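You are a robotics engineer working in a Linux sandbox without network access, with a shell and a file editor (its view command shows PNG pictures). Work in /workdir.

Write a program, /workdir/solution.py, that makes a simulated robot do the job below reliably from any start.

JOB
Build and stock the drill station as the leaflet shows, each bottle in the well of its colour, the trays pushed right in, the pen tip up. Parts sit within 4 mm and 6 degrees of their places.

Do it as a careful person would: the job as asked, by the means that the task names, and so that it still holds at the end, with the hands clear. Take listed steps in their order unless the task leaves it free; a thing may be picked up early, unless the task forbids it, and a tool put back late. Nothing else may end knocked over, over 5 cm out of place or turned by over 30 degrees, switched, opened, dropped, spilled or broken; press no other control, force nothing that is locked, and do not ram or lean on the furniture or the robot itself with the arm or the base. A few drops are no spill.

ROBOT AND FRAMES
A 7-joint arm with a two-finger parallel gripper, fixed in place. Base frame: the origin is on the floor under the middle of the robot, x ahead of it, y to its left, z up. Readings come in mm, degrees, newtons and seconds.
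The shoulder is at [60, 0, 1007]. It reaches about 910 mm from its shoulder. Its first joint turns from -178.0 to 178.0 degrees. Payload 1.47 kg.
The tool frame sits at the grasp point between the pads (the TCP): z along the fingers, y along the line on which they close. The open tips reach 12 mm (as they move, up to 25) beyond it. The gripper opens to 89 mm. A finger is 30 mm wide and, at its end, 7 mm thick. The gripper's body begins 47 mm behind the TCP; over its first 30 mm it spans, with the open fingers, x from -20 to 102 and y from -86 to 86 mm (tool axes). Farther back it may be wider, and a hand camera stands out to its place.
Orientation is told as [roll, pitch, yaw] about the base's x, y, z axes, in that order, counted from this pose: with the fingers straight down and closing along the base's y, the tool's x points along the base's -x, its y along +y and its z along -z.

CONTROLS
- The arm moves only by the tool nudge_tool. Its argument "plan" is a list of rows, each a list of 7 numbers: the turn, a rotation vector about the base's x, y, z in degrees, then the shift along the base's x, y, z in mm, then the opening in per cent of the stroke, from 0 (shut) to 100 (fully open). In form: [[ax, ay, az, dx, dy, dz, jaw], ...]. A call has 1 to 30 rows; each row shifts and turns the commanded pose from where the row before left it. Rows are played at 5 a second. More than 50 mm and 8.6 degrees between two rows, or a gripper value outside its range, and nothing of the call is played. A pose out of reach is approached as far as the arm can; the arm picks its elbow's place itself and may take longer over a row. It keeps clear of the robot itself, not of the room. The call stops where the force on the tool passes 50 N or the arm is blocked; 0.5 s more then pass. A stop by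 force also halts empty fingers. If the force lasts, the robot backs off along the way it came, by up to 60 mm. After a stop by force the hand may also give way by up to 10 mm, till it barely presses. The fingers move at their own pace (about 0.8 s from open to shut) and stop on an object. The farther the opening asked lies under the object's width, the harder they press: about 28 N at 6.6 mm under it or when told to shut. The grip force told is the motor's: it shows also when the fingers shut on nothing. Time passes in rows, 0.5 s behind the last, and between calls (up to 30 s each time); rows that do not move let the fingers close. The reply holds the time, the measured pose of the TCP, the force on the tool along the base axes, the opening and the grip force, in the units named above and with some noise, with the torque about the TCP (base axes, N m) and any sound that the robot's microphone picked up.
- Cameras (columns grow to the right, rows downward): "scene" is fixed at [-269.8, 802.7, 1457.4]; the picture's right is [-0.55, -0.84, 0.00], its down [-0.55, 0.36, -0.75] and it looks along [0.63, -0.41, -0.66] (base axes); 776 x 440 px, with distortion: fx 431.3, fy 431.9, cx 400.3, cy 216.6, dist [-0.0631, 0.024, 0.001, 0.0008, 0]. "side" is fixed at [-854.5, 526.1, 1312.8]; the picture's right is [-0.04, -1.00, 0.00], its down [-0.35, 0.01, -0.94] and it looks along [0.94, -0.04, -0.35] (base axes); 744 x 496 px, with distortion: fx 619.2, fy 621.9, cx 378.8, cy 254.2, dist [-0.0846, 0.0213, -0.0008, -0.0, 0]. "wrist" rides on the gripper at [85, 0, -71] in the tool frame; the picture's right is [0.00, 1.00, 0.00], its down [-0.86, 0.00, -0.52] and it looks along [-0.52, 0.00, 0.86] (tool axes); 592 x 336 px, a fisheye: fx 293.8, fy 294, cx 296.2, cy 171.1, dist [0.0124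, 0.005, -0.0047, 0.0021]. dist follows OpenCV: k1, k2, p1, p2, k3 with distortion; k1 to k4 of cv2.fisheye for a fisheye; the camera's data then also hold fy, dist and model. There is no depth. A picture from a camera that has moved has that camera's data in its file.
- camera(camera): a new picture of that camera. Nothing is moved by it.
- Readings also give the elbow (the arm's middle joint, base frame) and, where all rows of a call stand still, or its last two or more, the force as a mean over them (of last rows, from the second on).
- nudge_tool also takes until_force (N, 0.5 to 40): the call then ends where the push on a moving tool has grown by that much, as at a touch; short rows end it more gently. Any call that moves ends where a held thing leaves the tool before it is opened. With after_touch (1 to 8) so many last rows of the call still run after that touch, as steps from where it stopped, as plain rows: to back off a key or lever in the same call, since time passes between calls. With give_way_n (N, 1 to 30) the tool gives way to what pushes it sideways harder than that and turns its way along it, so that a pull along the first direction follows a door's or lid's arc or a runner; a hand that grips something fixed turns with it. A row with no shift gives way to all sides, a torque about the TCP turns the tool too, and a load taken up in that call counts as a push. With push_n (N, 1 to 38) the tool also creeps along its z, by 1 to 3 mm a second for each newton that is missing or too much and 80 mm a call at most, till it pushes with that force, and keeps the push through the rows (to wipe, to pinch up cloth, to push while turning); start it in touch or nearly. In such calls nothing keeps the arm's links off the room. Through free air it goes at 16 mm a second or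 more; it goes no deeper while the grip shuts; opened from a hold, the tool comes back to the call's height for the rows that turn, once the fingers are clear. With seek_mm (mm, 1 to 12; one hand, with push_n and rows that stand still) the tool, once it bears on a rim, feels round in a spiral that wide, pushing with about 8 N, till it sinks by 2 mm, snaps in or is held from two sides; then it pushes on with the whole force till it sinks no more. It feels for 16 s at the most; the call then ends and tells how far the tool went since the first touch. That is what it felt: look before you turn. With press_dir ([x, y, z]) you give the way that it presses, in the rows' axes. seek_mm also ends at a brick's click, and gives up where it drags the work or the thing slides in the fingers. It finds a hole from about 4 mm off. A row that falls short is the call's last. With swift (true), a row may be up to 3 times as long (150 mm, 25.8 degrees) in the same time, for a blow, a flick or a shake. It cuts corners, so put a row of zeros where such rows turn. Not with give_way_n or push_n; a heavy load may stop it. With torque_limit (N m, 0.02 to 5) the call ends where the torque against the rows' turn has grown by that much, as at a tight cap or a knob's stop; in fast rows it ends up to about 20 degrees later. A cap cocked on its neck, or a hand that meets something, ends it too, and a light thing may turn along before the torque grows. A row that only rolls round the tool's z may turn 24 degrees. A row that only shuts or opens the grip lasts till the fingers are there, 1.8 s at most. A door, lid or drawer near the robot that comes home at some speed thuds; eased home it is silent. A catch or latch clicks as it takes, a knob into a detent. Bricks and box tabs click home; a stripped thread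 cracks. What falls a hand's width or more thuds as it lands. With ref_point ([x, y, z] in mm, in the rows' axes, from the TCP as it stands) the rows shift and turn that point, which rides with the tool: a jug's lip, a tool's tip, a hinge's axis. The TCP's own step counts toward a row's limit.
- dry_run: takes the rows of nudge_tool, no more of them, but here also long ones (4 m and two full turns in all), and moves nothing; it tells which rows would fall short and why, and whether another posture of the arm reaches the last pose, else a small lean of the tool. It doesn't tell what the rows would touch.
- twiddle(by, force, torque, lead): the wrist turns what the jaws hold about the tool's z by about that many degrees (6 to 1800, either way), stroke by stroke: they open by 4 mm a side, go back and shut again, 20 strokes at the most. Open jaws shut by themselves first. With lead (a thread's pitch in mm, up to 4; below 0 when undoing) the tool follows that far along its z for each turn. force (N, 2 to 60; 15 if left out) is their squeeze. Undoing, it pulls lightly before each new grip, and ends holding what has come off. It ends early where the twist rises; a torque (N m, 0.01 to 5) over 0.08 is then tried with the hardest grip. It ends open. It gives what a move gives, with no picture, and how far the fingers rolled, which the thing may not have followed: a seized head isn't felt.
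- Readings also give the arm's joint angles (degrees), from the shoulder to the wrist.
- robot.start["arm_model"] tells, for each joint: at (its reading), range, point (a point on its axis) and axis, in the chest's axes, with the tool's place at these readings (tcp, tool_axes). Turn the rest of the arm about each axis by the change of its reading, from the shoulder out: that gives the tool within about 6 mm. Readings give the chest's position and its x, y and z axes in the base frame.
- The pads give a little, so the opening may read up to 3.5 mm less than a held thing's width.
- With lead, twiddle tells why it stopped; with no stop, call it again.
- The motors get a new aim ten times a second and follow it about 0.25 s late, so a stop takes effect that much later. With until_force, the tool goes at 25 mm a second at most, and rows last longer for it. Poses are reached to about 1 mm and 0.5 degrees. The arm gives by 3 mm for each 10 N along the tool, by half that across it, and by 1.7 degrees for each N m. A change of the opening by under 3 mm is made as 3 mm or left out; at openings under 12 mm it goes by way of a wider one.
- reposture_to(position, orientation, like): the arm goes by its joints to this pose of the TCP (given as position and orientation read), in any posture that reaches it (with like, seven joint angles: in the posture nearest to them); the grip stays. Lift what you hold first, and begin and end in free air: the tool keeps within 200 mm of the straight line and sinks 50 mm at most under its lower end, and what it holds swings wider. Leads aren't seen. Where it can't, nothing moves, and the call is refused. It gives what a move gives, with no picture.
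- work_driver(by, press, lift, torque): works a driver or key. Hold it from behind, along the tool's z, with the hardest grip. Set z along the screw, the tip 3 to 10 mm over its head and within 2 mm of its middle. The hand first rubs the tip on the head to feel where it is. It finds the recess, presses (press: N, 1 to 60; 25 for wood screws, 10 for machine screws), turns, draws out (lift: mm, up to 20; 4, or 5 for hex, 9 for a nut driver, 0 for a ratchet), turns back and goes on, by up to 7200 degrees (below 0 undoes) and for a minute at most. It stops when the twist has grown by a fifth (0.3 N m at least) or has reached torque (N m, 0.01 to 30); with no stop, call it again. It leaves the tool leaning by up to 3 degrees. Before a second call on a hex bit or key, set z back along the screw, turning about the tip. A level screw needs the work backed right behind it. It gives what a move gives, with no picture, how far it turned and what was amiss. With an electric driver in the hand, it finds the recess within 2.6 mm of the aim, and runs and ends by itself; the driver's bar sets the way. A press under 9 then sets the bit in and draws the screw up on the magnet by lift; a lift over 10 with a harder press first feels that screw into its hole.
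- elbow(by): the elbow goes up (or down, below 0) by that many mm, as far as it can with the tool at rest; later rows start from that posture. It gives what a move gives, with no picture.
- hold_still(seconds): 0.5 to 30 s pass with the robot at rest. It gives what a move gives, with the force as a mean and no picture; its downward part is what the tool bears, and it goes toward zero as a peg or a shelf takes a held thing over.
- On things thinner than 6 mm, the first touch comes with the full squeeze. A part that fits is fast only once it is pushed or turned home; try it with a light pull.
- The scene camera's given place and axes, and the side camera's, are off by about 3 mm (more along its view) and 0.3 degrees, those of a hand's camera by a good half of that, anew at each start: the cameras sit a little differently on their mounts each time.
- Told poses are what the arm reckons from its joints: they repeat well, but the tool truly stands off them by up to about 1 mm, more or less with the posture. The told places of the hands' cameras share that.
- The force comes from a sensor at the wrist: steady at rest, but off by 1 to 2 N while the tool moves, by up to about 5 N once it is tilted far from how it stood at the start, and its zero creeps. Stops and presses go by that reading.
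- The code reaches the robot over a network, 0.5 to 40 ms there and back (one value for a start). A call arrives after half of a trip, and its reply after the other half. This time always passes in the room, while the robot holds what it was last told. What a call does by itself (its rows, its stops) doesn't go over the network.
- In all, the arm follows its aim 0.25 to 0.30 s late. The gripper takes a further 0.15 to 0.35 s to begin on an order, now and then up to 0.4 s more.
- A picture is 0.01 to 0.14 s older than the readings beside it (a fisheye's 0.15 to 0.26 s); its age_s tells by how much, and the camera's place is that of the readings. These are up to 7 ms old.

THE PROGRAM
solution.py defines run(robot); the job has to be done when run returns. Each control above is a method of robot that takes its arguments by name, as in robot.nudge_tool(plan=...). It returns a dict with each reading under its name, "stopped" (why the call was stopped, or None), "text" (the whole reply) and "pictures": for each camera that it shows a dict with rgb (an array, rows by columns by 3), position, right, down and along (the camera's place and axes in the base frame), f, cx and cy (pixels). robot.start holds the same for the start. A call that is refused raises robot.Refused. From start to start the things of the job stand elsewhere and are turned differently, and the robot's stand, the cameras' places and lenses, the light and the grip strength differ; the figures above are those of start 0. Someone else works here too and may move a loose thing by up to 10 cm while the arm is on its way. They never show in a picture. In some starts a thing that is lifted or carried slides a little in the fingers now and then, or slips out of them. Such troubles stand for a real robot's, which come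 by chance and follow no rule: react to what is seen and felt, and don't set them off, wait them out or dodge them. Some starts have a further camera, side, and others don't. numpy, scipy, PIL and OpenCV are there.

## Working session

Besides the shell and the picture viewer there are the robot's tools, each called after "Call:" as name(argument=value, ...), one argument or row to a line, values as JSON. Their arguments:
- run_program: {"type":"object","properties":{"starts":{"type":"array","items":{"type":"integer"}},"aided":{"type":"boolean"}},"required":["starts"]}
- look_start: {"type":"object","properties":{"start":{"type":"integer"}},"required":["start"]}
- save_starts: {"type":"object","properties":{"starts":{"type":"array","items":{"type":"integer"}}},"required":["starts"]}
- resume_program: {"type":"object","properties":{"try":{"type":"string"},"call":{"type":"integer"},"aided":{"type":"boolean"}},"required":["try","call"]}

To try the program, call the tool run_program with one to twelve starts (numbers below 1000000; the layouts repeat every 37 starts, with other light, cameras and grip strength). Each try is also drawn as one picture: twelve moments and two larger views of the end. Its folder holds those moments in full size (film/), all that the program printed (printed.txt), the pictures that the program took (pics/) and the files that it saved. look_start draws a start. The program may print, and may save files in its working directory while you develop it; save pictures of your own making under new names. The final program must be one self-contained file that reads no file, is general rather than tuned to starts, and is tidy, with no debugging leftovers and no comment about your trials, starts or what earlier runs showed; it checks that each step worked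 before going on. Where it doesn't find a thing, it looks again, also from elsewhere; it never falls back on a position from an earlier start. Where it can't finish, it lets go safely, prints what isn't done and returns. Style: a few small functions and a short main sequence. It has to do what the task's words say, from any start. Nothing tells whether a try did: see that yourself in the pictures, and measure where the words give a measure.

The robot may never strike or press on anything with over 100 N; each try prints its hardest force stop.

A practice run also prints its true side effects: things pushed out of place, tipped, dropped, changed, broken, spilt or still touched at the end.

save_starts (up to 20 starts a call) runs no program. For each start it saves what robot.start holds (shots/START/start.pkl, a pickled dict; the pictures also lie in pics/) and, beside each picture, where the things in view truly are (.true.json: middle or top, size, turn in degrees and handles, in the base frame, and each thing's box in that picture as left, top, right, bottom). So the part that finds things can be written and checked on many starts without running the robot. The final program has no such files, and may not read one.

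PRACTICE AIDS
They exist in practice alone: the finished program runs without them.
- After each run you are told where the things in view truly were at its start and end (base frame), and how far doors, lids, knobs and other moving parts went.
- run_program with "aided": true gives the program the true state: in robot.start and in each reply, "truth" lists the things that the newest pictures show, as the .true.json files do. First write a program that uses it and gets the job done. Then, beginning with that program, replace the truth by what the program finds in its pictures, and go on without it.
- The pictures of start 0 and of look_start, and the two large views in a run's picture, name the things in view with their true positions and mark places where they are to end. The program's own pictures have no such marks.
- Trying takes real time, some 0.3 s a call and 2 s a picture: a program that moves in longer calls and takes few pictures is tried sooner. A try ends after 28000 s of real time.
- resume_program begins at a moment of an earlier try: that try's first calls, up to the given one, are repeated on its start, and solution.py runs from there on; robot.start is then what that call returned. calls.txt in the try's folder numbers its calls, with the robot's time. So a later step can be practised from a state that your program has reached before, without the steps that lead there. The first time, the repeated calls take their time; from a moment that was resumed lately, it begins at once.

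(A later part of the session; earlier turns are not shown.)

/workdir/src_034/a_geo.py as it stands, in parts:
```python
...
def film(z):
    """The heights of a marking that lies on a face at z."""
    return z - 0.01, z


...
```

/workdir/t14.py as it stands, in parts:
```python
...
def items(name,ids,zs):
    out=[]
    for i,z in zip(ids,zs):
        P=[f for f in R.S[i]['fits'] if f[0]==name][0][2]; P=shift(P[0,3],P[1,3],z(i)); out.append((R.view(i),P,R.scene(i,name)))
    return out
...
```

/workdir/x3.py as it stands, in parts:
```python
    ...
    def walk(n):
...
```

View /workdir/a.png

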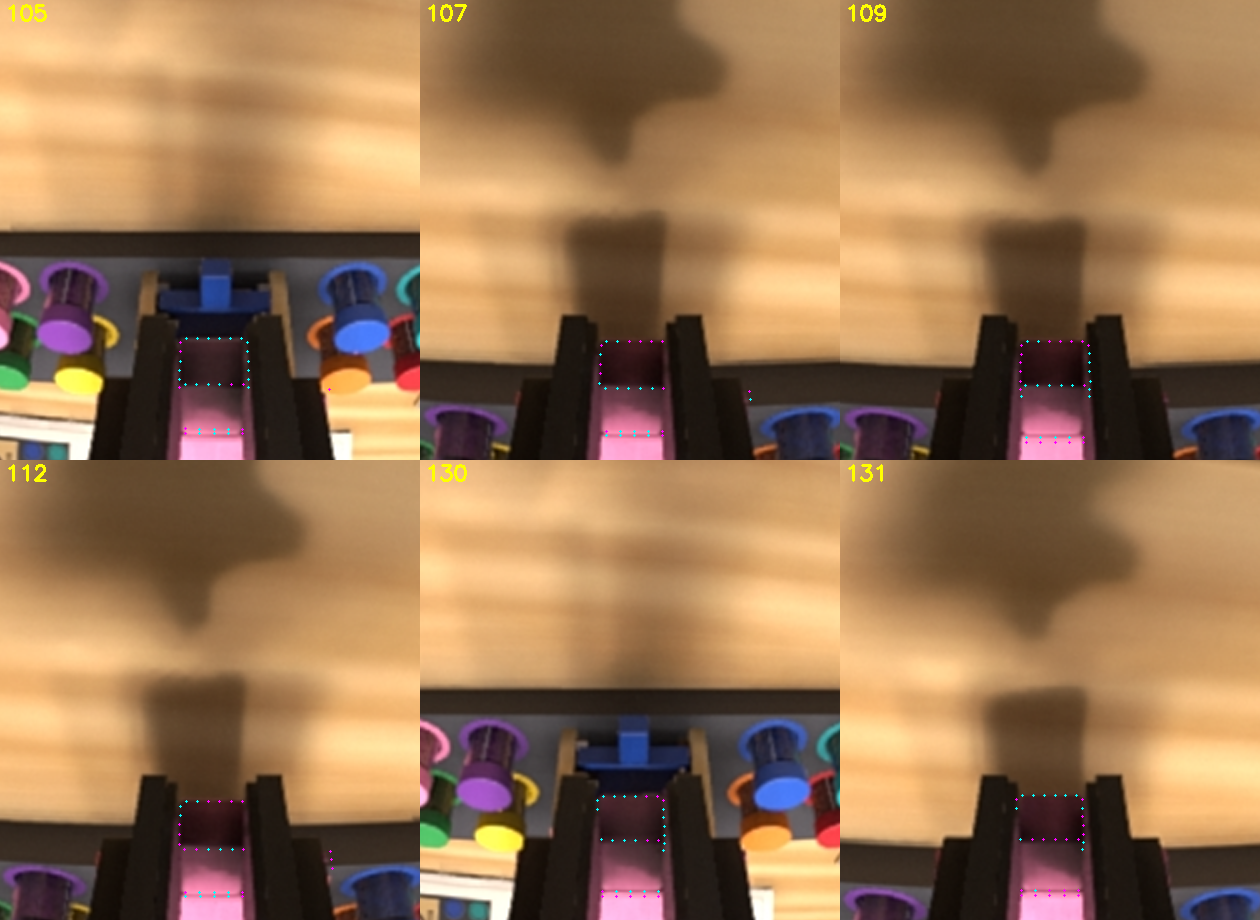

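```bash
cd /workdir && python build.py && cat src/a_geo.py && awk 'length>120' solution.py; python -m pyflakes solution.py 2>&1 | head; grep -nE "open\(|pickle|truth|log\(|start ?[0-9]|trial" solution.py; python - <<'E'
import ast,re,collections
s=open('/workdir/solution.py').read(); t=ast.parse(s)
names=[n.name for n in ast.walk(t) if isinstance(n,(ast.FunctionDef,ast.ClassDef))]+[x.id for n in t.body if isinstance(n,ast.Assign) for y in n.targets for x in ast.walk(y) if isinstance(x,ast.Name)]
names+=[a.asname or a.name for n in t.body if isinstance(n,(ast.Import,ast.ImportFrom)) for a in n.names]
print([n for n in set(names) if len(re.findall(r'\b'+n+r'\b',s))<2])
print(sorted(((n.end_lineno-n.lineno+1,n.name) for n in ast.walk(t) if isinstance(n,ast.FunctionDef)),reverse=True)[:8])
E
```

```text
1754 lines
"""Builds and stocks the drill station.

Lengths are in mm, angles in degrees, forces in newtons; a pose is a 4x4 matrix.
Every part is a handful of convex solids. The same model serves to find the part
in the pictures, to measure how it sits in the fingers and to keep the hand clear of it.
"""
from dataclasses import dataclass, field
from functools import cached_property, lru_cache
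from itertools import chain, islice, product
from operator import itemgetter

import cv2
import numpy as np
from numpy.linalg import inv, norm
from scipy.spatial import ConvexHull
from scipy.spatial.transform import Rotation


class Setback(Exception):
    """A step did not work out."""


class Barred(Setback):
    """The arm cannot go that way."""


class Fumbled(Setback):
    """The fingers did not get round a part."""


# ---------------------------------------------------------------- geometry

UP = np.array([0.0, 0.0, 1.0])


def shift(x=0.0, y=0.0, z=0.0):
    pose = np.eye(4)
    pose[:3, 3] = x, y, z
    return pose


def turn(x=0.0, y=0.0, z=0.0):
    """The pose for a rotation vector."""
    pose = np.eye(4)
    pose[:3, :3] = cv2.Rodrigues(np.radians([x, y, z], dtype=float))[0]
    return pose


def twist(step):
    return shift(*step[:3]) @ turn(*step[3:])


def carry(pose, points):
    return points @ pose[:3, :3].T + pose[:3, 3]


def unit(vectors):
    return vectors / (norm(vectors, axis=-1, keepdims=True) + 1e-12)


def difference(start, end):
    """The shift and the rotation vector that lead from one pose to another."""
    rotation = Rotation.from_matrix(end[:3, :3] @ start[:3, :3].T)
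    return end[:3, 3] - start[:3, 3], rotation.as_rotvec(degrees=True)


def angle(a, b):
    return np.degrees(np.arccos(np.clip(unit(a) @ unit(b), -1, 1)))


class Solid:
    """A convex piece of a thing, with points strung along its edges."""

    def __init__(self, corners, colour=None, plain=1.0, window=None):
        corners = np.array(corners, float)
        hull = ConvexHull(corners)
        self.colour, self.corners = colour, corners
        self.plain = plain      # how plainly its edges show; clear plastic hardly does
        self.window = window    # for a piece at the bottom of a hollow: the opening through which it is seen
        self.centre = (corners.min(0) + corners.max(0)) / 2
        self.radius = norm(corners - self.centre, axis=1).max()
        self.planes = np.unique(hull.equations.round(5), axis=0)
        rows = []
        for face, corner in np.ndindex(hull.neighbors.shape):
            other = hull.neighbors[face, corner]
            planes = hull.equations[[face, other]]
            a, b = corners[np.delete(hull.simplices[face], corner)]
            if other > face and planes[0, :3] @ planes[1, :3] < 0.9999 and norm(b - a) > 0.5:
                count = 1 if norm(b - a) < 5.9 else min(int(3 + norm(b - a) / 4), 40)
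                for share in (np.arange(count) + 0.5) / count:
                    rows.append(np.r_[a + share * (b - a), unit(b - a), planes.ravel()])
        self.points, self.tangents, *self.faces = np.split(np.array(rows), [3, 6, 10], axis=1)
        self.probes = np.vstack([self.points, corners, corners.mean(0)])

    def showing(self, eye, up):
        """Which edge points the eye sees plainly: the rim of the lit top, and the outline."""
        facing = np.array([face @ np.r_[eye, 1] > 0 for face in self.faces])
        rising = np.array([face[:, :3] @ up for face in self.faces])
        rim = (facing & (rising > 0.8) & (rising[::-1] < 0.6)).any(0)
        rays = self.points - eye
        wall = np.ptp(self.corners @ up) * abs(unit(np.cross(rays, self.tangents)) @ up) / norm(rays, axis=1)
        return rim | (facing[0] != facing[1]) & ((rising.min(0) > -0.8) | (wall > 0.02))

    def gap(self, points):
        """How near the nearest of the points comes; below zero inside."""
        return (points @ self.planes[:, :3].T + self.planes[:, 3]).max(1).min()

    def crossing(self, eye, points):
        """Where the rays enter the solid (1 is at the point); inf where they miss."""
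        rate = (points - eye) @ self.planes[:, :3].T + 1e-9
        at = -(self.planes @ np.r_[eye, 1] + 0.3) / rate
        enter = np.where(rate < 0, at, 0).max(1)
        return np.where(enter < np.where(rate > 0, at, np.inf).min(1), enter, np.inf)


def prism(outline, zs, colour=None):
    return Solid([(x, y, z) for x, y in outline for z in zs], colour)


def box(xs, ys, zs, colour=None):
    return prism(product(xs, ys), zs, colour)


def circle(radius, x=0.0, y=0.0, count=None):
    count = count or (24 if radius > 8 else 12)
    turns = np.arange(count) * 2 * np.pi / count
    return np.c_[x + radius * np.cos(turns), y + radius * np.sin(turns)]


def turned(profile, colour=None, plain=1.0):
    """A round solid from pairs of radius and height."""
    return Solid([(x, y, z) for radius, z in profile for x, y in circle(radius)], colour, plain)


def span(width, middle=0.0):
    return middle - width / 2, middle + width / 2


def film(z):
    """The heights of a marking that lies on a face at z."""
    return z - 0.01, z


def clearance(these, those):
    """The least gap between two lists of (solid, pose): 30 at the most, and only roughly under -3."""
    if not these or not those:
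        return 30.0
    centres = [np.array([carry(pose, solid.centre) for solid, pose in group]) for group in (these, those)]
    radii = [np.array([solid.radius for solid, _ in group]) for group in (these, those)]
    apart = norm(centres[0][:, None] - centres[1], axis=2) - radii[0][:, None] - radii[1]
    least = 30.0
    for i, j in zip(*np.unravel_index(np.argsort(apart, axis=None), apart.shape)):
        if apart[i, j] >= least or least < -3:
            break
        (a, pose_a), (b, pose_b) = these[i], those[j]
        a_in_b = inv(pose_b) @ pose_a
        if b.gap(carry(a_in_b, a.centre)[None]) - a.radius < least:
            least = min(least, b.gap(carry(a_in_b, a.probes)), a.gap(carry(inv(a_in_b), b.probes)))
    return least


python3.13: No module named pyflakes
397:        self.tones = 150 * np.log(self.rgb + 50)     # edges in the shade count as much as those in the light
['run']
[(35, 'candidates'), (34, 'assemble'), (24, 'sweep'), (21, 'search'), (20, 'take'), (20, 'regauge'), (20, '__init__'), (19, 'insert')]
```

Call:
run_program(
  starts=[1000,1001,1002,1003,1004,1005,1006,1007,1008,1009,1010,1011],
)

```text
start 1000: the program ran to its end; ended at 1196 s after 926 calls; force stops 0; side effects: none; picture: runs/035_start1000/film.png
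truly, at the start (base frame, mm): station base middle [505.0, -13.0, 751.0], turned -91.0 degrees; railed tower side middle [590.0, -218.0, 806.0], turned -90.0 degrees; railed tower side middle [590.0, -278.0, 806.0], turned -90.0 degrees; tower back middle [590.0, -345.0, 801.0], turned -90.0 degrees; tower roof middle [455.0, -243.0, 756.0], turned -90.0 degrees; blue tower tray middle [602.0, 204.0, 752.0], turned -91.0 degrees; pink tower tray middle [449.0, 295.0, 752.0], turned -91.0 degrees; yellow tower tray middle [604.0, 292.0, 752.0], turned -91.0 degrees; teal tower tray middle [447.0, 207.0, 752.0], turned -91.0 degrees; red drill bottle middle [501.0, 408.0, 771.0], turned 168.0 degrees; orange drill bottle middle [417.0, -352.0, 771.0], turned 81.0 degrees; yellow drill bottle middle [642.0, 410.0, 771.0], turned 26.0 degrees; green drill bottle middle [375.0, -304.0, 771.0], turned 87.0 degrees; teal drill bottle middle [422.0, 404.0, 771.0], turned 138.0 degrees; blue drill bottle middle [496.0, -455.0, 754.0], turned -173.0 degrees; purple drill bottle middle [515.0, -330.0, 771.0], turned -70.0 degrees
truly, at the end (base frame, mm): station base middle [505.0, -13.0, 751.0], turned -91.0 degrees; railed tower side middle [497.0, 17.0, 806.0], turned -91.0 degrees; railed tower side middle [496.0, -43.0, 806.0], turned 90.0 degrees; tower back middle [550.0, -13.0, 802.0], turned -91.0 degrees; tower roof middle [497.0, -13.0, 866.0], turned -91.0 degrees; blue tower tray middle [485.0, -13.0, 779.0], turned -90.0 degrees; pink tower tray middle [487.0, -13.0, 800.0], turned -91.0 degrees; yellow tower tray middle [487.0, -12.0, 821.0], turned -90.0 degrees; teal tower tray middle [485.0, -12.0, 842.0], turned -90.0 degrees; red drill bottle middle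 [508.0, 108.0, 771.0], turned 65.0 degrees; orange drill bottle middle [508.0, 63.0, 771.0], turned 67.0 degrees; yellow drill bottle middle [506.0, -89.0, 771.0], turned -105.0 degrees; green drill bottle middle [506.0, -134.0, 771.0], turned 43.0 degrees; teal drill bottle middle [463.0, 109.0, 771.0], turned 105.0 degrees; blue drill bottle middle [462.0, 63.0, 771.0], turned 34.0 degrees; purple drill bottle middle [461.0, -89.0, 771.0], turned -97.0 degrees
the pink tray has shifted in the fingers
not done: nothing

start 1001: the program ran to its end; ended at 1100 s after 896 calls; force stops 0; side effects: none; picture: runs/035_start1001/film.png
truly, at the start (base frame, mm): station base middle [495.0, -55.0, 751.0], turned -90.0 degrees; railed tower side middle [536.0, -258.0, 806.0], turned -88.0 degrees; railed tower side middle [539.0, -318.0, 806.0], turned -88.0 degrees; tower back middle [541.0, -385.0, 801.0], turned -88.0 degrees; tower roof middle [402.0, -289.0, 756.0], turned -88.0 degrees; blue tower tray middle [561.0, 164.0, 752.0], turned 108.0 degrees; pink tower tray middle [362.0, 245.0, 752.0], turned -85.0 degrees; yellow tower tray middle [517.0, 257.0, 752.0], turned -85.0 degrees; teal tower tray middle [305.0, 109.0, 751.0], turned -74.0 degrees; red drill bottle middle [412.0, 344.0, 771.0], turned -116.0 degrees; orange drill bottle middle [405.0, -470.0, 771.0], turned -116.0 degrees; yellow drill bottle middle [533.0, 339.0, 771.0], turned -85.0 degrees; green drill bottle middle [376.0, -382.0, 771.0], turned -88.0 degrees; teal drill bottle middle [351.0, 334.0, 771.0], turned -90.0 degrees; blue drill bottle middle [478.0, -467.0, 771.0], turned 28.0 degrees; purple drill bottle middle [429.0, -407.0, 771.0], turned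 26.0 degrees
truly, at the end (base frame, mm): station base middle [495.0, -55.0, 751.0], turned -90.0 degrees; railed tower side middle [487.0, -25.0, 806.0], turned -90.0 degrees; railed tower side middle [487.0, -85.0, 806.0], turned 90.0 degrees; tower back middle [542.0, -55.0, 802.0], turned -90.0 degrees; tower roof middle [487.0, -55.0, 866.0], turned 90.0 degrees; blue tower tray middle [478.0, -55.0, 779.0], turned -90.0 degrees; pink tower tray middle [479.0, -55.0, 800.0], turned -90.0 degrees; yellow tower tray middle [479.0, -56.0, 821.0], turned -90.0 degrees; teal tower tray middle [478.0, -55.0, 842.0], turned -90.0 degrees; red drill bottle middle [497.0, 66.0, 771.0], turned -160.0 degrees; orange drill bottle middle [497.0, 21.0, 771.0], turned -78.0 degrees; yellow drill bottle middle [497.0, -130.0, 771.0], turned -130.0 degrees; green drill bottle middle [498.0, -176.0, 771.0], turned -104.0 degrees; teal drill bottle middle [452.0, 66.0, 771.0], turned -135.0 degrees; blue drill bottle middle [452.0, 21.0, 771.0], turned 70.0 degrees; purple drill bottle middle [452.0, -132.0, 771.0], turned 86.0 degrees
the wax pot is not where it was
not done: nothing

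start 1002: the program ran to its end; ended at 1212 s after 920 calls; force stops 0; side effects: none; picture: runs/035_start1002/film.png
truly, at the start (base frame, mm): station base middle [436.0, 483.0, 751.0], turned -43.0 degrees; railed tower side middle [607.0, 369.0, 806.0], turned -45.0 degrees; railed tower side middle [649.0, 327.0, 806.0], turned -45.0 degrees; tower back middle [697.0, 279.0, 801.0], turned -45.0 degrees; tower roof middle [529.0, 256.0, 756.0], turned -45.0 degrees; blue tower tray middle [291.0, 654.0, 752.0], turned -45.0 degrees; pink tower tray middle [119.0, 607.0, 752.0], turned -45.0 degrees; yellow tower tray middle [257.0, 766.0, 752.0], turned -63.0 degrees; teal tower tray middle [181.0, 544.0, 752.0], turned -45.0 degrees; red drill bottle middle [88.0, 689.0, 771.0], turned -45.0 degrees; orange drill bottle middle [665.0, 88.0, 754.0], turned -134.0 degrees; yellow drill bottle middle [177.0, 810.0, 771.0], turned 108.0 degrees; green drill bottle middle [546.0, 113.0, 771.0], turned -89.0 degrees; teal drill bottle middle [11.0, 648.0, 771.0], turned 44.0 degrees; blue drill bottle middle [756.0, 176.0, 754.0], turned 50.0 degrees; purple drill bottle middle [614.0, 200.0, 771.0], turned -117.0 degrees
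truly, at the end (base frame, mm): station base middle [436.0, 483.0, 751.0], turned -43.0 degrees; railed tower side middle [409.0, 498.0, 806.0], turned -43.0 degrees; railed tower side middle [453.0, 457.0, 806.0], turned 137.0 degrees; tower back middle [468.0, 517.0, 802.0], turned -43.0 degrees; tower roof middle [432.0, 478.0, 866.0], turned -43.0 degrees; blue tower tray middle [424.0, 471.0, 779.0], turned -43.0 degrees; pink tower tray middle [425.0, 470.0, 800.0], turned -43.0 degrees; yellow tower tray middle [424.0, 470.0, 821.0], turned -43.0 degrees; teal tower tray middle [424.0, 471.0, 842.0], turned -43.0 degrees; red drill bottle middle [350.0, 568.0, 771.0], turned -76.0 degrees; orange drill bottle middle [382.0, 537.0, 771.0], turned -12.0 degrees; yellow drill bottle middle [493.0, 433.0, 771.0], turned -12.0 degrees; green drill bottle middle [527.0, 403.0, 771.0], turned -29.0 degrees; teal drill bottle middle [319.0, 535.0, 771.0], turned 14.0 degrees; blue drill bottle middle [352.0, 504.0, 771.0], turned 147.0 degrees; purple drill bottle middle [463.0, 400.0, 771.0], turned -86.0 degrees
not done: nothing

start 1003: the program ran to its end; ended at 1543 s after 1166 calls; force stops 0; side effects: none; picture: runs/035_start1003/film.png
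truly, at the start (base frame, mm): station base middle [452.0, 363.0, 751.0], turned -47.0 degrees; railed tower side middle [642.0, 263.0, 806.0], turned -45.0 degrees; railed tower side middle [684.0, 221.0, 806.0], turned -45.0 degrees; tower back middle [732.0, 173.0, 801.0], turned -45.0 degrees; tower roof middle [564.0, 150.0, 756.0], turned -45.0 degrees; blue tower tray middle [329.0, 549.0, 752.0], turned -42.0 degrees; pink tower tray middle [142.0, 499.0, 752.0], turned 136.0 degrees; yellow tower tray middle [300.0, 669.0, 752.0], turned -135.0 degrees; teal tower tray middle [217.0, 386.0, 752.0], turned 68.0 degrees; red drill bottle middle [125.0, 679.0, 754.0], turned -125.0 degrees; orange drill bottle middle [625.0, -35.0, 771.0], turned -74.0 degrees; yellow drill bottle middle [207.0, 715.0, 771.0], turned -33.0 degrees; green drill bottle middle [608.0, 64.0, 771.0], turned -45.0 degrees; teal drill bottle middle [85.0, 541.0, 771.0], turned -109.0 degrees; blue drill bottle middle [735.0, 6.0, 754.0], turned -132.0 degrees; purple drill bottle middle [674.0, 128.0, 771.0], turned -148.0 degrees
truly, at the end (base frame, mm): station base middle [452.0, 363.0, 751.0], turned -47.0 degrees; railed tower side middle [426.0, 380.0, 806.0], turned -48.0 degrees; railed tower side middle [467.0, 336.0, 806.0], turned 132.0 degrees; tower back middle [486.0, 394.0, 802.0], turned -47.0 degrees; tower roof middle [447.0, 358.0, 866.0], turned -48.0 degrees; blue tower tray middle [438.0, 352.0, 779.0], turned -48.0 degrees; pink tower tray middle [439.0, 351.0, 800.0], turned -47.0 degrees; yellow tower tray middle [439.0, 352.0, 821.0], turned -47.0 degrees; teal tower tray middle [438.0, 351.0, 842.0], turned -47.0 degrees; red drill bottle middle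 [371.0, 453.0, 771.0], turned -163.0 degrees; orange drill bottle middle [403.0, 420.0, 771.0], turned -90.0 degrees; yellow drill bottle middle [505.0, 308.0, 771.0], turned -76.0 degrees; green drill bottle middle [536.0, 275.0, 771.0], turned -93.0 degrees; teal drill bottle middle [339.0, 424.0, 771.0], turned -153.0 degrees; blue drill bottle middle [369.0, 390.0, 771.0], turned 31.0 degrees; purple drill bottle middle [472.0, 278.0, 771.0], turned 180.0 degrees
the blue bottle has shifted in the fingers
the blue bottle has shifted in the fingers
the back slipped out of the fingers
the wax pot has shifted in the fingers
not done: nothing

start 1004: the program ran to its end; ended at 1311 s after 1032 calls; force stops 0; side effects: none; picture: runs/035_start1004/film.png
truly, at the start (base frame, mm): station base middle [308.0, 447.0, 751.0], turned -46.0 degrees; railed tower side middle [505.0, 342.0, 806.0], turned -45.0 degrees; railed tower side middle [548.0, 300.0, 806.0], turned -45.0 degrees; tower back middle [595.0, 252.0, 801.0], turned -45.0 degrees; tower roof middle [357.0, 170.0, 756.0], turned -75.0 degrees; blue tower tray middle [185.0, 619.0, 752.0], turned -45.0 degrees; pink tower tray middle [13.0, 571.0, 752.0], turned -45.0 degrees; yellow tower tray middle [147.0, 745.0, 752.0], turned -133.0 degrees; teal tower tray middle [61.0, 465.0, 752.0], turned -86.0 degrees; red drill bottle middle [-98.0, 677.0, 754.0], turned -134.0 degrees; orange drill bottle middle [496.0, 36.0, 771.0], turned 65.0 degrees; yellow drill bottle middle [47.0, 756.0, 771.0], turned -62.0 degrees; green drill bottle middle [487.0, 154.0, 771.0], turned 22.0 degrees; teal drill bottle middle [-62.0, 582.0, 771.0], turned 36.0 degrees; blue drill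 bottle middle [565.0, 165.0, 771.0], turned 166.0 degrees; purple drill bottle middle [518.0, 189.0, 771.0], turned -45.0 degrees
truly, at the end (base frame, mm): station base middle [308.0, 447.0, 751.0], turned -46.0 degrees; railed tower side middle [281.0, 463.0, 806.0], turned -46.0 degrees; railed tower side middle [323.0, 420.0, 806.0], turned 135.0 degrees; tower back middle [341.0, 480.0, 802.0], turned -46.0 degrees; tower roof middle [303.0, 442.0, 866.0], turned -46.0 degrees; blue tower tray middle [295.0, 435.0, 779.0], turned -46.0 degrees; pink tower tray middle [294.0, 435.0, 800.0], turned -46.0 degrees; yellow tower tray middle [296.0, 435.0, 821.0], turned -45.0 degrees; teal tower tray middle [295.0, 435.0, 842.0], turned -46.0 degrees; red drill bottle middle [224.0, 535.0, 771.0], turned 100.0 degrees; orange drill bottle middle [257.0, 503.0, 771.0], turned 48.0 degrees; yellow drill bottle middle [363.0, 394.0, 771.0], turned 147.0 degrees; green drill bottle middle [394.0, 362.0, 771.0], turned -53.0 degrees; teal drill bottle middle [193.0, 503.0, 771.0], turned -8.0 degrees; blue drill bottle middle [224.0, 472.0, 771.0], turned -120.0 degrees; purple drill bottle middle [331.0, 362.0, 771.0], turned -18.0 degrees
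the fingers met something at the yellow tray
the yellow tray has shifted in the fingers
not done: nothing

start 1005: the program ran to its end; ended at 1122 s after 892 calls; force stops 0; side effects: none; picture: runs/035_start1005/film.png
truly, at the start (base frame, mm): station base middle [507.0, 9.0, 751.0], turned -90.0 degrees; railed tower side middle [544.0, -205.0, 806.0], turned -87.0 degrees; railed tower side middle [547.0, -265.0, 806.0], turned -87.0 degrees; tower back middle [550.0, -332.0, 801.0], turned -87.0 degrees; tower roof middle [410.0, -236.0, 756.0], turned -87.0 degrees; blue tower tray middle [511.0, 216.0, 752.0], turned -95.0 degrees; pink tower tray middle [364.0, 317.0, 752.0], turned -95.0 degrees; yellow tower tray middle [519.0, 303.0, 752.0], turned -95.0 degrees; teal tower tray middle [357.0, 229.0, 752.0], turned -95.0 degrees; red drill bottle middle [440.0, 409.0, 771.0], turned -41.0 degrees; orange drill bottle middle [369.0, -461.0, 754.0], turned -174.0 degrees; yellow drill bottle middle [551.0, 412.0, 771.0], turned -5.0 degrees; green drill bottle middle [384.0, -329.0, 771.0], turned -87.0 degrees; teal drill bottle middle [330.0, 380.0, 771.0], turned -5.0 degrees; blue drill bottle middle [452.0, -388.0, 771.0], turned -87.0 degrees; purple drill bottle middle [449.0, -326.0, 771.0], turned -87.0 degrees
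truly, at the end (base frame, mm): station base middle [507.0, 9.0, 751.0], turned -90.0 degrees; railed tower side middle [499.0, -21.0, 806.0], turned 90.0 degrees; railed tower side middle [499.0, 40.0, 806.0], turned -90.0 degrees; tower back middle [552.0, 10.0, 801.0], turned -90.0 degrees; tower roof middle [498.0, 9.0, 866.0], turned -90.0 degrees; blue tower tray middle [489.0, 9.0, 779.0], turned -90.0 degrees; pink tower tray middle [488.0, 10.0, 800.0], turned -90.0 degrees; yellow tower tray middle [489.0, 9.0, 821.0], turned -90.0 degrees; teal tower tray middle [489.0, 10.0, 842.0], turned -90.0 degrees; red drill bottle middle [508.0, 130.0, 771.0], turned -75.0 degrees; orange drill bottle middle [508.0, 86.0, 771.0], turned 125.0 degrees; yellow drill bottle middle [509.0, -67.0, 771.0], turned -48.0 degrees; green drill bottle middle [509.0, -112.0, 771.0], turned -18.0 degrees; teal drill bottle middle [463.0, 130.0, 771.0], turned -36.0 degrees; blue drill bottle middle [464.0, 85.0, 771.0], turned -14.0 degrees; purple drill bottle middle [464.0, -67.0, 771.0], turned 1.0 degrees
not done: nothing

start 1006: the program ran to its end; ended at 1229 s after 930 calls; force stops 0; side effects: none; picture: runs/035_start1006/film.png
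truly, at the start (base frame, mm): station base middle [353.0, 431.0, 751.0], turned -49.0 degrees; railed tower side middle [547.0, 314.0, 806.0], turned -45.0 degrees; railed tower side middle [589.0, 272.0, 806.0], turned -45.0 degrees; tower back middle [636.0, 224.0, 801.0], turned -45.0 degrees; tower roof middle [469.0, 202.0, 756.0], turned -45.0 degrees; blue tower tray middle [217.0, 598.0, 752.0], turned -42.0 degrees; pink tower tray middle [48.0, 540.0, 752.0], turned -42.0 degrees; yellow tower tray middle [163.0, 684.0, 752.0], turned -45.0 degrees; teal tower tray middle [122.0, 402.0, 750.0], turned -129.0 degrees; red drill bottle middle [3.0, 627.0, 771.0], turned -43.0 degrees; orange drill bottle middle [592.0, 21.0, 754.0], turned -133.0 degrees; yellow drill bottle middle [100.0, 757.0, 771.0], turned -21.0 degrees; green drill bottle middle [514.0, 134.0, 771.0], turned 46.0 degrees; teal drill bottle middle [-57.0, 590.0, 771.0], turned -69.0 degrees; blue drill bottle middle [666.0, 84.0, 754.0], turned 39.0 degrees; purple drill bottle middle [590.0, 132.0, 771.0], turned -176.0 degrees
truly, at the end (base frame, mm): station base middle [353.0, 431.0, 751.0], turned -49.0 degrees; railed tower side middle [327.0, 449.0, 806.0], turned -49.0 degrees; railed tower side middle [368.0, 404.0, 806.0], turned 131.0 degrees; tower back middle [389.0, 462.0, 802.0], turned -49.0 degrees; tower roof middle [348.0, 427.0, 866.0], turned -49.0 degrees; blue tower tray middle [341.0, 420.0, 779.0], turned -49.0 degrees; pink tower tray middle [339.0, 420.0, 800.0], turned -49.0 degrees; yellow tower tray middle [339.0, 420.0, 821.0], turned -49.0 degrees; teal tower tray middle [340.0, 419.0, 842.0], turned -49.0 degrees; red drill bottle middle [275.0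, 524.0, 771.0], turned 20.0 degrees; orange drill bottle middle [304.0, 490.0, 771.0], turned -22.0 degrees; yellow drill bottle middle [405.0, 376.0, 771.0], turned -79.0 degrees; green drill bottle middle [435.0, 342.0, 771.0], turned -7.0 degrees; teal drill bottle middle [242.0, 494.0, 771.0], turned -12.0 degrees; blue drill bottle middle [271.0, 460.0, 771.0], turned -174.0 degrees; purple drill bottle middle [371.0, 347.0, 771.0], turned -147.0 degrees
not done: nothing

start 1007: the program ran to its end; ended at 1010 s after 841 calls; force stops 0; side effects: none; picture: runs/035_start1007/film.png
truly, at the start (base frame, mm): station base middle [389.0, 382.0, 751.0], turned -45.0 degrees; railed tower side middle [586.0, 270.0, 806.0], turned -49.0 degrees; railed tower side middle [625.0, 224.0, 806.0], turned -49.0 degrees; tower back middle [669.0, 174.0, 801.0], turned -49.0 degrees; tower roof middle [500.0, 163.0, 756.0], turned -49.0 degrees; blue tower tray middle [279.0, 555.0, 752.0], turned -48.0 degrees; pink tower tray middle [104.0, 518.0, 752.0], turned -48.0 degrees; yellow tower tray middle [220.0, 621.0, 752.0], turned -48.0 degrees; teal tower tray middle [129.0, 398.0, 752.0], turned 75.0 degrees; red drill bottle middle [74.0, 612.0, 771.0], turned 32.0 degrees; orange drill bottle middle [571.0, 59.0, 771.0], turned 33.0 degrees; yellow drill bottle middle [165.0, 737.0, 771.0], turned 28.0 degrees; green drill bottle middle [480.0, 46.0, 771.0], turned 144.0 degrees; teal drill bottle middle [-12.0, 578.0, 771.0], turned 78.0 degrees; blue drill bottle middle [627.0, 69.0, 771.0], turned -49.0 degrees; purple drill bottle middle [586.0, 116.0, 771.0], turned -49.0 degrees
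truly, at the end (base frame, mm): station base middle [389.0, 382.0, 751.0], turned -45.0 degrees; railed tower side middle [405.0, 355.0, 806.0], turned 135.0 degrees; railed tower side middle [362.0, 398.0, 806.0], turned -45.0 degrees; tower back middle [421.0, 413.0, 801.0], turned -45.0 degrees; tower roof middle [383.0, 376.0, 866.0], turned -45.0 degrees; blue tower tray middle [375.0, 369.0, 779.0], turned -45.0 degrees; pink tower tray middle [376.0, 369.0, 800.0], turned -45.0 degrees; yellow tower tray middle [376.0, 369.0, 821.0], turned -45.0 degrees; teal tower tray middle [376.0, 369.0, 842.0], turned -45.0 degrees; red drill bottle middle [305.0, 469.0, 771.0], turned 0.0 degrees; orange drill bottle middle [337.0, 438.0, 771.0], turned 48.0 degrees; yellow drill bottle middle [444.0, 330.0, 771.0], turned -2.0 degrees; green drill bottle middle [476.0, 298.0, 771.0], turned 129.0 degrees; teal drill bottle middle [274.0, 437.0, 771.0], turned 43.0 degrees; blue drill bottle middle [305.0, 405.0, 771.0], turned 30.0 degrees; purple drill bottle middle [412.0, 298.0, 771.0], turned -19.0 degrees
not done: nothing

start 1008: the program ran to its end; ended at 1463 s after 1089 calls; force stops 0; side effects: none; picture: runs/035_start1008/film.png
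truly, at the start (base frame, mm): station base middle [484.0, 38.0, 751.0], turned -97.0 degrees; railed tower side middle [540.0, -168.0, 806.0], turned -90.0 degrees; railed tower side middle [540.0, -228.0, 806.0], turned -90.0 degrees; tower back middle [540.0, -295.0, 801.0], turned -90.0 degrees; tower roof middle [405.0, -193.0, 756.0], turned -90.0 degrees; blue tower tray middle [544.0, 243.0, 752.0], turned -92.0 degrees; pink tower tray middle [392.0, 336.0, 752.0], turned -92.0 degrees; yellow tower tray middle [547.0, 331.0, 752.0], turned -92.0 degrees; teal tower tray middle [334.0, 229.0, 752.0], turned -178.0 degrees; red drill bottle middle [421.0, 426.0, 771.0], turned 52.0 degrees; orange drill bottle middle [423.0, -296.0, 771.0], turned -1.0 degrees; yellow drill bottle middle [587.0, 447.0, 771.0], turned -115.0 degrees; green drill bottle middle [318.0, -195.0, 771.0], turned -47.0 degrees; teal drill bottle middle [361.0, 417.0, 771.0], turned -92.0 degrees; blue drill bottle middle [440.0, -347.0, 771.0], turned -90.0 degrees; purple drill bottle middle [481.0, -273.0, 771.0], turned -47.0 degrees
truly, at the end (base frame, mm): station base middle [484.0, 37.0, 751.0], turned -97.0 degrees; railed tower side middle [480.0, 68.0, 806.0], turned -97.0 degrees; railed tower side middle [473.0, 9.0, 806.0], turned 83.0 degrees; tower back middle [529.0, 32.0, 801.0], turned 83.0 degrees; tower roof middle [477.0, 39.0, 866.0], turned -97.0 degrees; blue tower tray middle [465.0, 39.0, 779.0], turned -97.0 degrees; pink tower tray middle [466.0, 40.0, 800.0], turned -97.0 degrees; yellow tower tray middle [465.0, 41.0, 821.0], turned -97.0 degrees; teal tower tray middle [466.0, 40.0, 842.0], turned -97.0 degrees; red drill bottle middle [500.0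, 157.0, 771.0], turned -9.0 degrees; orange drill bottle middle [495.0, 113.0, 771.0], turned 16.0 degrees; yellow drill bottle middle [477.0, -39.0, 771.0], turned -156.0 degrees; green drill bottle middle [472.0, -83.0, 771.0], turned 9.0 degrees; teal drill bottle middle [456.0, 162.0, 771.0], turned -123.0 degrees; blue drill bottle middle [451.0, 119.0, 771.0], turned -27.0 degrees; purple drill bottle middle [433.0, -33.0, 771.0], turned 115.0 degrees
the back slipped out of the fingers
the pink tray has shifted in the fingers
the pink tray does not go in
the teal tray slipped out of the fingers
the fingers missed the wax pot
not done: nothing

start 1009: the program ran to its end; ended at 1152 s after 918 calls; force stops 0; side effects: none; picture: runs/035_start1009/film.png
truly, at the start (base frame, mm): station base middle [358.0, 416.0, 751.0], turned -55.0 degrees; railed tower side middle [541.0, 304.0, 806.0], turned -45.0 degrees; railed tower side middle [583.0, 261.0, 806.0], turned -45.0 degrees; tower back middle [630.0, 213.0, 801.0], turned -45.0 degrees; tower roof middle [462.0, 191.0, 756.0], turned -45.0 degrees; blue tower tray middle [231.0, 614.0, 752.0], turned -42.0 degrees; pink tower tray middle [48.0, 529.0, 752.0], turned -40.0 degrees; yellow tower tray middle [148.0, 648.0, 752.0], turned -40.0 degrees; teal tower tray middle [116.0, 473.0, 752.0], turned -40.0 degrees; red drill bottle middle [11.0, 609.0, 771.0], turned -40.0 degrees; orange drill bottle middle [547.0, 70.0, 771.0], turned 155.0 degrees; yellow drill bottle middle [127.0, 735.0, 771.0], turned -95.0 degrees; green drill bottle middle [491.0, 109.0, 771.0], turned -21.0 degrees; teal drill bottle middle [-64.0, 630.0, 754.0], turned 48.0 degrees; blue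 drill bottle middle [628.0, 102.0, 771.0], turned 77.0 degrees; purple drill bottle middle [557.0, 132.0, 771.0], turned -150.0 degrees
truly, at the end (base frame, mm): station base middle [358.0, 416.0, 751.0], turned -55.0 degrees; railed tower side middle [369.0, 386.0, 806.0], turned 125.0 degrees; railed tower side middle [335.0, 436.0, 806.0], turned -55.0 degrees; tower back middle [396.0, 441.0, 802.0], turned -56.0 degrees; tower roof middle [353.0, 412.0, 866.0], turned -55.0 degrees; blue tower tray middle [344.0, 405.0, 779.0], turned -56.0 degrees; pink tower tray middle [344.0, 407.0, 800.0], turned -56.0 degrees; yellow tower tray middle [344.0, 405.0, 821.0], turned -55.0 degrees; teal tower tray middle [342.0, 406.0, 842.0], turned -55.0 degrees; red drill bottle middle [292.0, 516.0, 771.0], turned 1.0 degrees; orange drill bottle middle [317.0, 479.0, 771.0], turned -131.0 degrees; yellow drill bottle middle [404.0, 354.0, 771.0], turned -36.0 degrees; green drill bottle middle [429.0, 318.0, 771.0], turned 41.0 degrees; teal drill bottle middle [254.0, 490.0, 771.0], turned -111.0 degrees; blue drill bottle middle [281.0, 453.0, 771.0], turned -165.0 degrees; purple drill bottle middle [367.0, 328.0, 771.0], turned -90.0 degrees
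not done: nothing

start 1010: the program ran to its end; ended at 1191 s after 928 calls; force stops 0; side effects: none; picture: runs/035_start1010/film.png
truly, at the start (base frame, mm): station base middle [460.0, 453.0, 751.0], turned -45.0 degrees; railed tower side middle [642.0, 334.0, 806.0], turned -45.0 degrees; railed tower side middle [684.0, 291.0, 806.0], turned -45.0 degrees; tower back middle [732.0, 244.0, 801.0], turned -45.0 degrees; tower roof middle [524.0, 196.0, 756.0], turned -89.0 degrees; blue tower tray middle [327.0, 634.0, 752.0], turned -41.0 degrees; pink tower tray middle [178.0, 581.0, 752.0], turned 145.0 degrees; yellow tower tray middle [260.0, 691.0, 752.0], turned -41.0 degrees; teal tower tray middle [225.0, 517.0, 752.0], turned -41.0 degrees; red drill bottle middle [147.0, 664.0, 771.0], turned 160.0 degrees; orange drill bottle middle [648.0, -1.0, 754.0], turned -136.0 degrees; yellow drill bottle middle [214.0, 760.0, 771.0], turned -41.0 degrees; green drill bottle middle [636.0, 146.0, 771.0], turned 177.0 degrees; teal drill bottle middle [61.0, 647.0, 771.0], turned -124.0 degrees; blue drill bottle middle [706.0, 115.0, 771.0], turned 117.0 degrees; purple drill bottle middle [680.0, 192.0, 771.0], turned -78.0 degrees
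truly, at the end (base frame, mm): station base middle [460.0, 453.0, 751.0], turned -45.0 degrees; railed tower side middle [433.0, 468.0, 806.0], turned -45.0 degrees; railed tower side middle [476.0, 426.0, 806.0], turned 135.0 degrees; tower back middle [492.0, 484.0, 801.0], turned 135.0 degrees; tower roof middle [455.0, 447.0, 866.0], turned -45.0 degrees; blue tower tray middle [447.0, 440.0, 779.0], turned -45.0 degrees; pink tower tray middle [447.0, 440.0, 800.0], turned -45.0 degrees; yellow tower tray middle [447.0, 439.0, 821.0], turned -45.0 degrees; teal tower tray middle [446.0, 439.0, 842.0], turned -45.0 degrees; red drill bottle middle [376.0, 539.0, 771.0], turned -160.0 degrees; orange drill bottle middle [407.0, 508.0, 771.0], turned 102.0 degrees; yellow drill bottle middle [515.0, 400.0, 771.0], turned -160.0 degrees; green drill bottle middle [547.0, 369.0, 771.0], turned -113.0 degrees; teal drill bottle middle [344.0, 508.0, 771.0], turned -154.0 degrees; blue drill bottle middle [376.0, 476.0, 771.0], turned 178.0 degrees; purple drill bottle middle [483.0, 369.0, 771.0], turned -63.0 degrees
the pink tray has shifted in the fingers
the wax pot is not where it was
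not done: nothing

start 1011: the program ran to its end; ended at 1283 s after 971 calls; force stops 0; side effects: none; picture: runs/035_start1011/film.png
truly, at the start (base frame, mm): station base middle [465.0, 389.0, 751.0], turned -45.0 degrees; railed tower side middle [642.0, 263.0, 806.0], turned -45.0 degrees; railed tower side middle [684.0, 221.0, 806.0], turned -45.0 degrees; tower back middle [732.0, 173.0, 801.0], turned -45.0 degrees; tower roof middle [564.0, 150.0, 756.0], turned -45.0 degrees; blue tower tray middle [342.0, 569.0, 752.0], turned -42.0 degrees; pink tower tray middle [173.0, 513.0, 752.0], turned -42.0 degrees; yellow tower tray middle [276.0, 628.0, 752.0], turned -42.0 degrees; teal tower tray middle [246.0, 373.0, 749.0], turned -32.0 degrees; red drill bottle middle [87.0, 643.0, 754.0], turned -139.0 degrees; orange drill bottle middle [735.0, 17.0, 754.0], turned 56.0 degrees; yellow drill bottle middle [226.0, 734.0, 771.0], turned -157.0 degrees; green drill bottle middle [618.0, 45.0, 771.0], turned -177.0 degrees; teal drill bottle middle [121.0, 543.0, 771.0], turned 152.0 degrees; blue drill bottle middle [756.0, 41.0, 754.0], turned 46.0 degrees; purple drill bottle middle [654.0, 110.0, 771.0], turned -45.0 degrees
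truly, at the end (base frame, mm): station base middle [465.0, 389.0, 751.0], turned -45.0 degrees; railed tower side middle [438.0, 404.0, 806.0], turned -45.0 degrees; railed tower side middle [481.0, 362.0, 806.0], turned 136.0 degrees; tower back middle [498.0, 423.0, 802.0], turned -45.0 degrees; tower roof middle [460.0, 383.0, 866.0], turned -44.0 degrees; blue tower tray middle [454.0, 376.0, 779.0], turned -44.0 degrees; pink tower tray middle [453.0, 377.0, 800.0], turned -45.0 degrees; yellow tower tray middle [453.0, 376.0, 821.0], turned -45.0 degrees; teal tower tray middle [453.0, 376.0, 842.0], turned -45.0 degrees; red drill bottle middle [381.0, 475.0, 771.0], turned 41.0 degrees; orange drill bottle middle [413.0, 444.0, 771.0], turned 41.0 degrees; yellow drill bottle middle [520.0, 337.0, 771.0], turned 157.0 degrees; green drill bottle middle [553.0, 305.0, 771.0], turned 139.0 degrees; teal drill bottle middle [349.0, 444.0, 771.0], turned 121.0 degrees; blue drill bottle middle [381.0, 412.0, 771.0], turned 101.0 degrees; purple drill bottle middle [490.0, 305.0, 771.0], turned -16.0 degrees
not done: nothing
```

```bash
cd /workdir && ls runs/035_start1000 runs/035_start1000/film; cat ends.py; cat > meas35.py <<'E'
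import numpy as np
# base x,y,yaw ; side,side,back,roof,4 trays (x,y,z,yaw) ; 7 bottles (x,y)
D={
1000:"505 -13 -91|497 17 806 -91|496 -43 806 90|550 -13 802 -91|497 -13 866 -91|485 -13 779 -90|487 -13 800 -91|487 -12 821 -90|485 -12 842 -90|508 108|508 63|506 -89|506 -134|463 109|462 63|461 -89",
1001:"495 -55 -90|487 -25 806 -90|487 -85 806 90|542 -55 802 -90|487 -55 866 90|478 -55 779 -90|479 -55 800 -90|479 -56 821 -90|478 -55 842 -90|497 66|497 21|497 -130|498 -176|452 66|452 21|452 -132",
1002:"436 483 -43|409 498 806 -43|453 457 806 137|468 517 802 -43|432 478 866 -43|424 471 779 -43|425 470 800 -43|424 470 821 -43|424 471 842 -43|350 568|382 537|493 433|527 403|319 535|352 504|463 400",
1003:"452 363 -47|426 380 806 -48|467 336 806 132|486 394 802 -47|447 358 866 -48|438 352 779 -48|439 351 800 -47|439 352 821 -47|438 351 842 -47|371 453|403 420|505 308|536 275|339 424|369 390|472 278",
1004:"308 447 -46|281 463 806 -46|323 420 806 135|341 480 802 -46|303 442 866 -46|295 435 779 -46|294 435 800 -46|296 435 821 -45|295 435 842 -46|224 535|257 503|363 394|394 362|193 503|224 472|331 362",
1005:"507 9 -90|499 40 806 -90|499 -21 806 90|552 10 801 -90|498 9 866 -90|489 9 779 -90|488 10 800 -90|489 9 821 -90|489 10 842 -90|508 130|508 86|509 -67|509 -112|463 130|464 85|464 -67",
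1006:"353 431 -49|327 449 806 -49|368 404 806 131|389 462 802 -49|348 427 866 -49|341 420 779 -49|339 420 800 -49|339 420 821 -49|340 419 842 -49|275 524|304 490|405 376|435 342|242 494|271 460|371 347",
1007:"389 382 -45|362 398 806 -45|405 355 806 135|421 413 801 -45|383 376 866 -45|375 369 779 -45|376 369 800 -45|376 369 821 -45|376 369 842 -45|305 469|337 438|444 330|476 298|274 437|305 405|412 298",
1008:"484 37 -97|480 68 806 -97|473 9 806 83|529 32 801 83|477 39 866 -97|465 39 779 -97|466 40 800 -97|465 41 821 -97|466 40 842 -97|500 157|495 113|477 -39|472 -83|456 162|451 119|433 -33",
1009:"358 416 -55|335 436 806 -55|369 386 806 125|396 441 802 -56|353 412 866 -55|344 405 779 -56|344 407 800 -56|344 405 821 -55|342 406 842 -55|292 516|317 479|404 354|429 318|254 490|281 453|367 328",
1010:"460 453 -45|433 468 806 -45|476 426 806 135|492 484 801 135|455 447 866 -45|447 440 779 -45|447 440 800 -45|447 439 821 -45|446 439 842 -45|376 539|407 508|515 400|547 369|344 508|376 476|483 369",
1011:"465 389 -45|438 404 806 -45|481 362 806 136|498 423 802 -45|460 383 866 -44|454 376 779 -44|453 377 800 -45|453 376 821 -45|453 376 842 -45|381 475|413 444|520 337|553 305|349 444|381 412|490 305"}
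G=[(-30,-8),(30,-8),(0,45),(0,-8)]+[(0,-18.75)]*4+[(-121,2),(-76,2),(76,2),(121,2),(-121,-43),(-76,-43),(76,-43)]
import sys
def show(D):
  for k,s in D.items():
    r=[np.array(x.split(),float) for x in s.split('|')]; b=r[0]; c=np.exp(-1j*np.radians(b[2]))
    L=[complex(*(p[:2]-b[:2]))*c for p in r[1:]]; e=[abs(l-complex(*g)) for l,g in zip(L,G)]
    print(k,'worst offset %.1f mm (item %d)'%(max(e),np.argmax(e)),'worst turn',max(abs((p[3]-b[2]+90)%180-90) for p in r[1:9]),'tray y',[round(l.imag,1) for l in L[4:8]],'back y %.1f'%L[2].imag)
if __name__=='__main__': show(D)
E
python meas35.py; python - <<'E'
import cv2,numpy as np
ims=[]
for s in range(1000,1006):
    im=cv2.imread(f'/workdir/runs/035_start{s}/film.png'); h=im.shape[0]; c=im[618:980,640:].copy(); cv2.putText(c,str(s),(5,350),0,.8,(0,255,255),2); ims.append(c)
print(im.shape)
E
python ends.py $(for s in $(seq 1000 1011); do echo 035_start$s; done)
```

```text
runs/035_start1000:
calls.txt
film
film.png
pics
printed.txt
solution.py

runs/035_start1000/film:
00_0s.png
01_41s.png
02_104s.png
03_148s.png
04_207s.png
05_286s.png
06_377s.png
07_526s.png
08_722s.png
09_890s.png
10_1043s.png
11_1196s.png
import sys,glob
from PIL import Image, ImageDraw
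runs=sys.argv[1:]
W,H=592,336
sheet=Image.new('RGB',(W*3,H*((len(runs)+2)//3)))
for i,r in enumerate(runs):
    f=max(glob.glob(f'runs/{r}/pics/*wrist.png'),key=lambda f:int(f.split('/')[-1].split('_')[0]))
    c=Image.open(f).convert('RGB').resize((W,H)); ImageDraw.Draw(c).text((4,320),r,fill=(255,0,0))
    sheet.paste(c,(W*(i%3),H*(i//3)))
sheet.save('a.png')
1000 worst offset 1.5 mm (item 13) worst turn 1.0 tray y [np.float64(-20.0), np.float64(-18.0), np.float64(-18.0), np.float64(-20.0)] back y 45.0
1001 worst offset 2.9 mm (item 6) worst turn 0.0 tray y [np.float64(-17.0), np.float64(-16.0), np.float64(-16.0), np.float64(-17.0)] back y 47.0
1002 worst offset 1.9 mm (item 5) worst turn 0.0 tray y [np.float64(-17.0), np.float64(-17.0), np.float64(-17.7), np.float64(-17.0)] back y 46.7
1003 worst offset 2.1 mm (item 12) worst turn 1.0 tray y [np.float64(-17.7), np.float64(-17.7), np.float64(-17.0), np.float64(-18.4)] back y 46.0
1004 worst offset 1.9 mm (item 2) worst turn 1.0 tray y [np.float64(-17.7), np.float64(-18.4), np.float64(-17.0), np.float64(-17.7)] back y 46.7
1005 worst offset 1.4 mm (item 9) worst turn 0.0 tray y [np.float64(-18.0), np.float64(-19.0), np.float64(-18.0), np.float64(-18.0)] back y 45.0
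1006 worst offset 2.5 mm (item 2) worst turn 0.0 tray y [np.float64(-16.3), np.float64(-17.8), np.float64(-17.8), np.float64(-17.7)] back y 47.5
1007 worst offset 1.0 mm (item 12) worst turn 0.0 tray y [np.float64(-19.1), np.float64(-18.4), np.float64(-18.4), np.float64(-18.4)] back y 44.5
1008 worst offset 1.8 mm (item 6) worst turn 0.0 tray y [np.float64(-19.1), np.float64(-18.2), np.float64(-19.3), np.float64(-18.2)] back y 45.3
1009 worst offset 2.2 mm (item 5) worst turn 1.0 tray y [np.float64(-17.8), np.float64(-16.6), np.float64(-17.8), np.float64(-18.8)] back y 45.5
1010 worst offset 1.0 mm (item 7) worst turn 0.0 tray y [np.float64(-18.4), np.float64(-18.4), np.float64(-19.1), np.float64(-19.8)] back y 44.5
1011 worst offset 2.5 mm (item 2) worst turn 1.0 tray y [np.float64(-17.0), np.float64(-17.0), np.float64(-17.7), np.float64(-17.7)] back y 47.4
(1000, 1280, 3)
```

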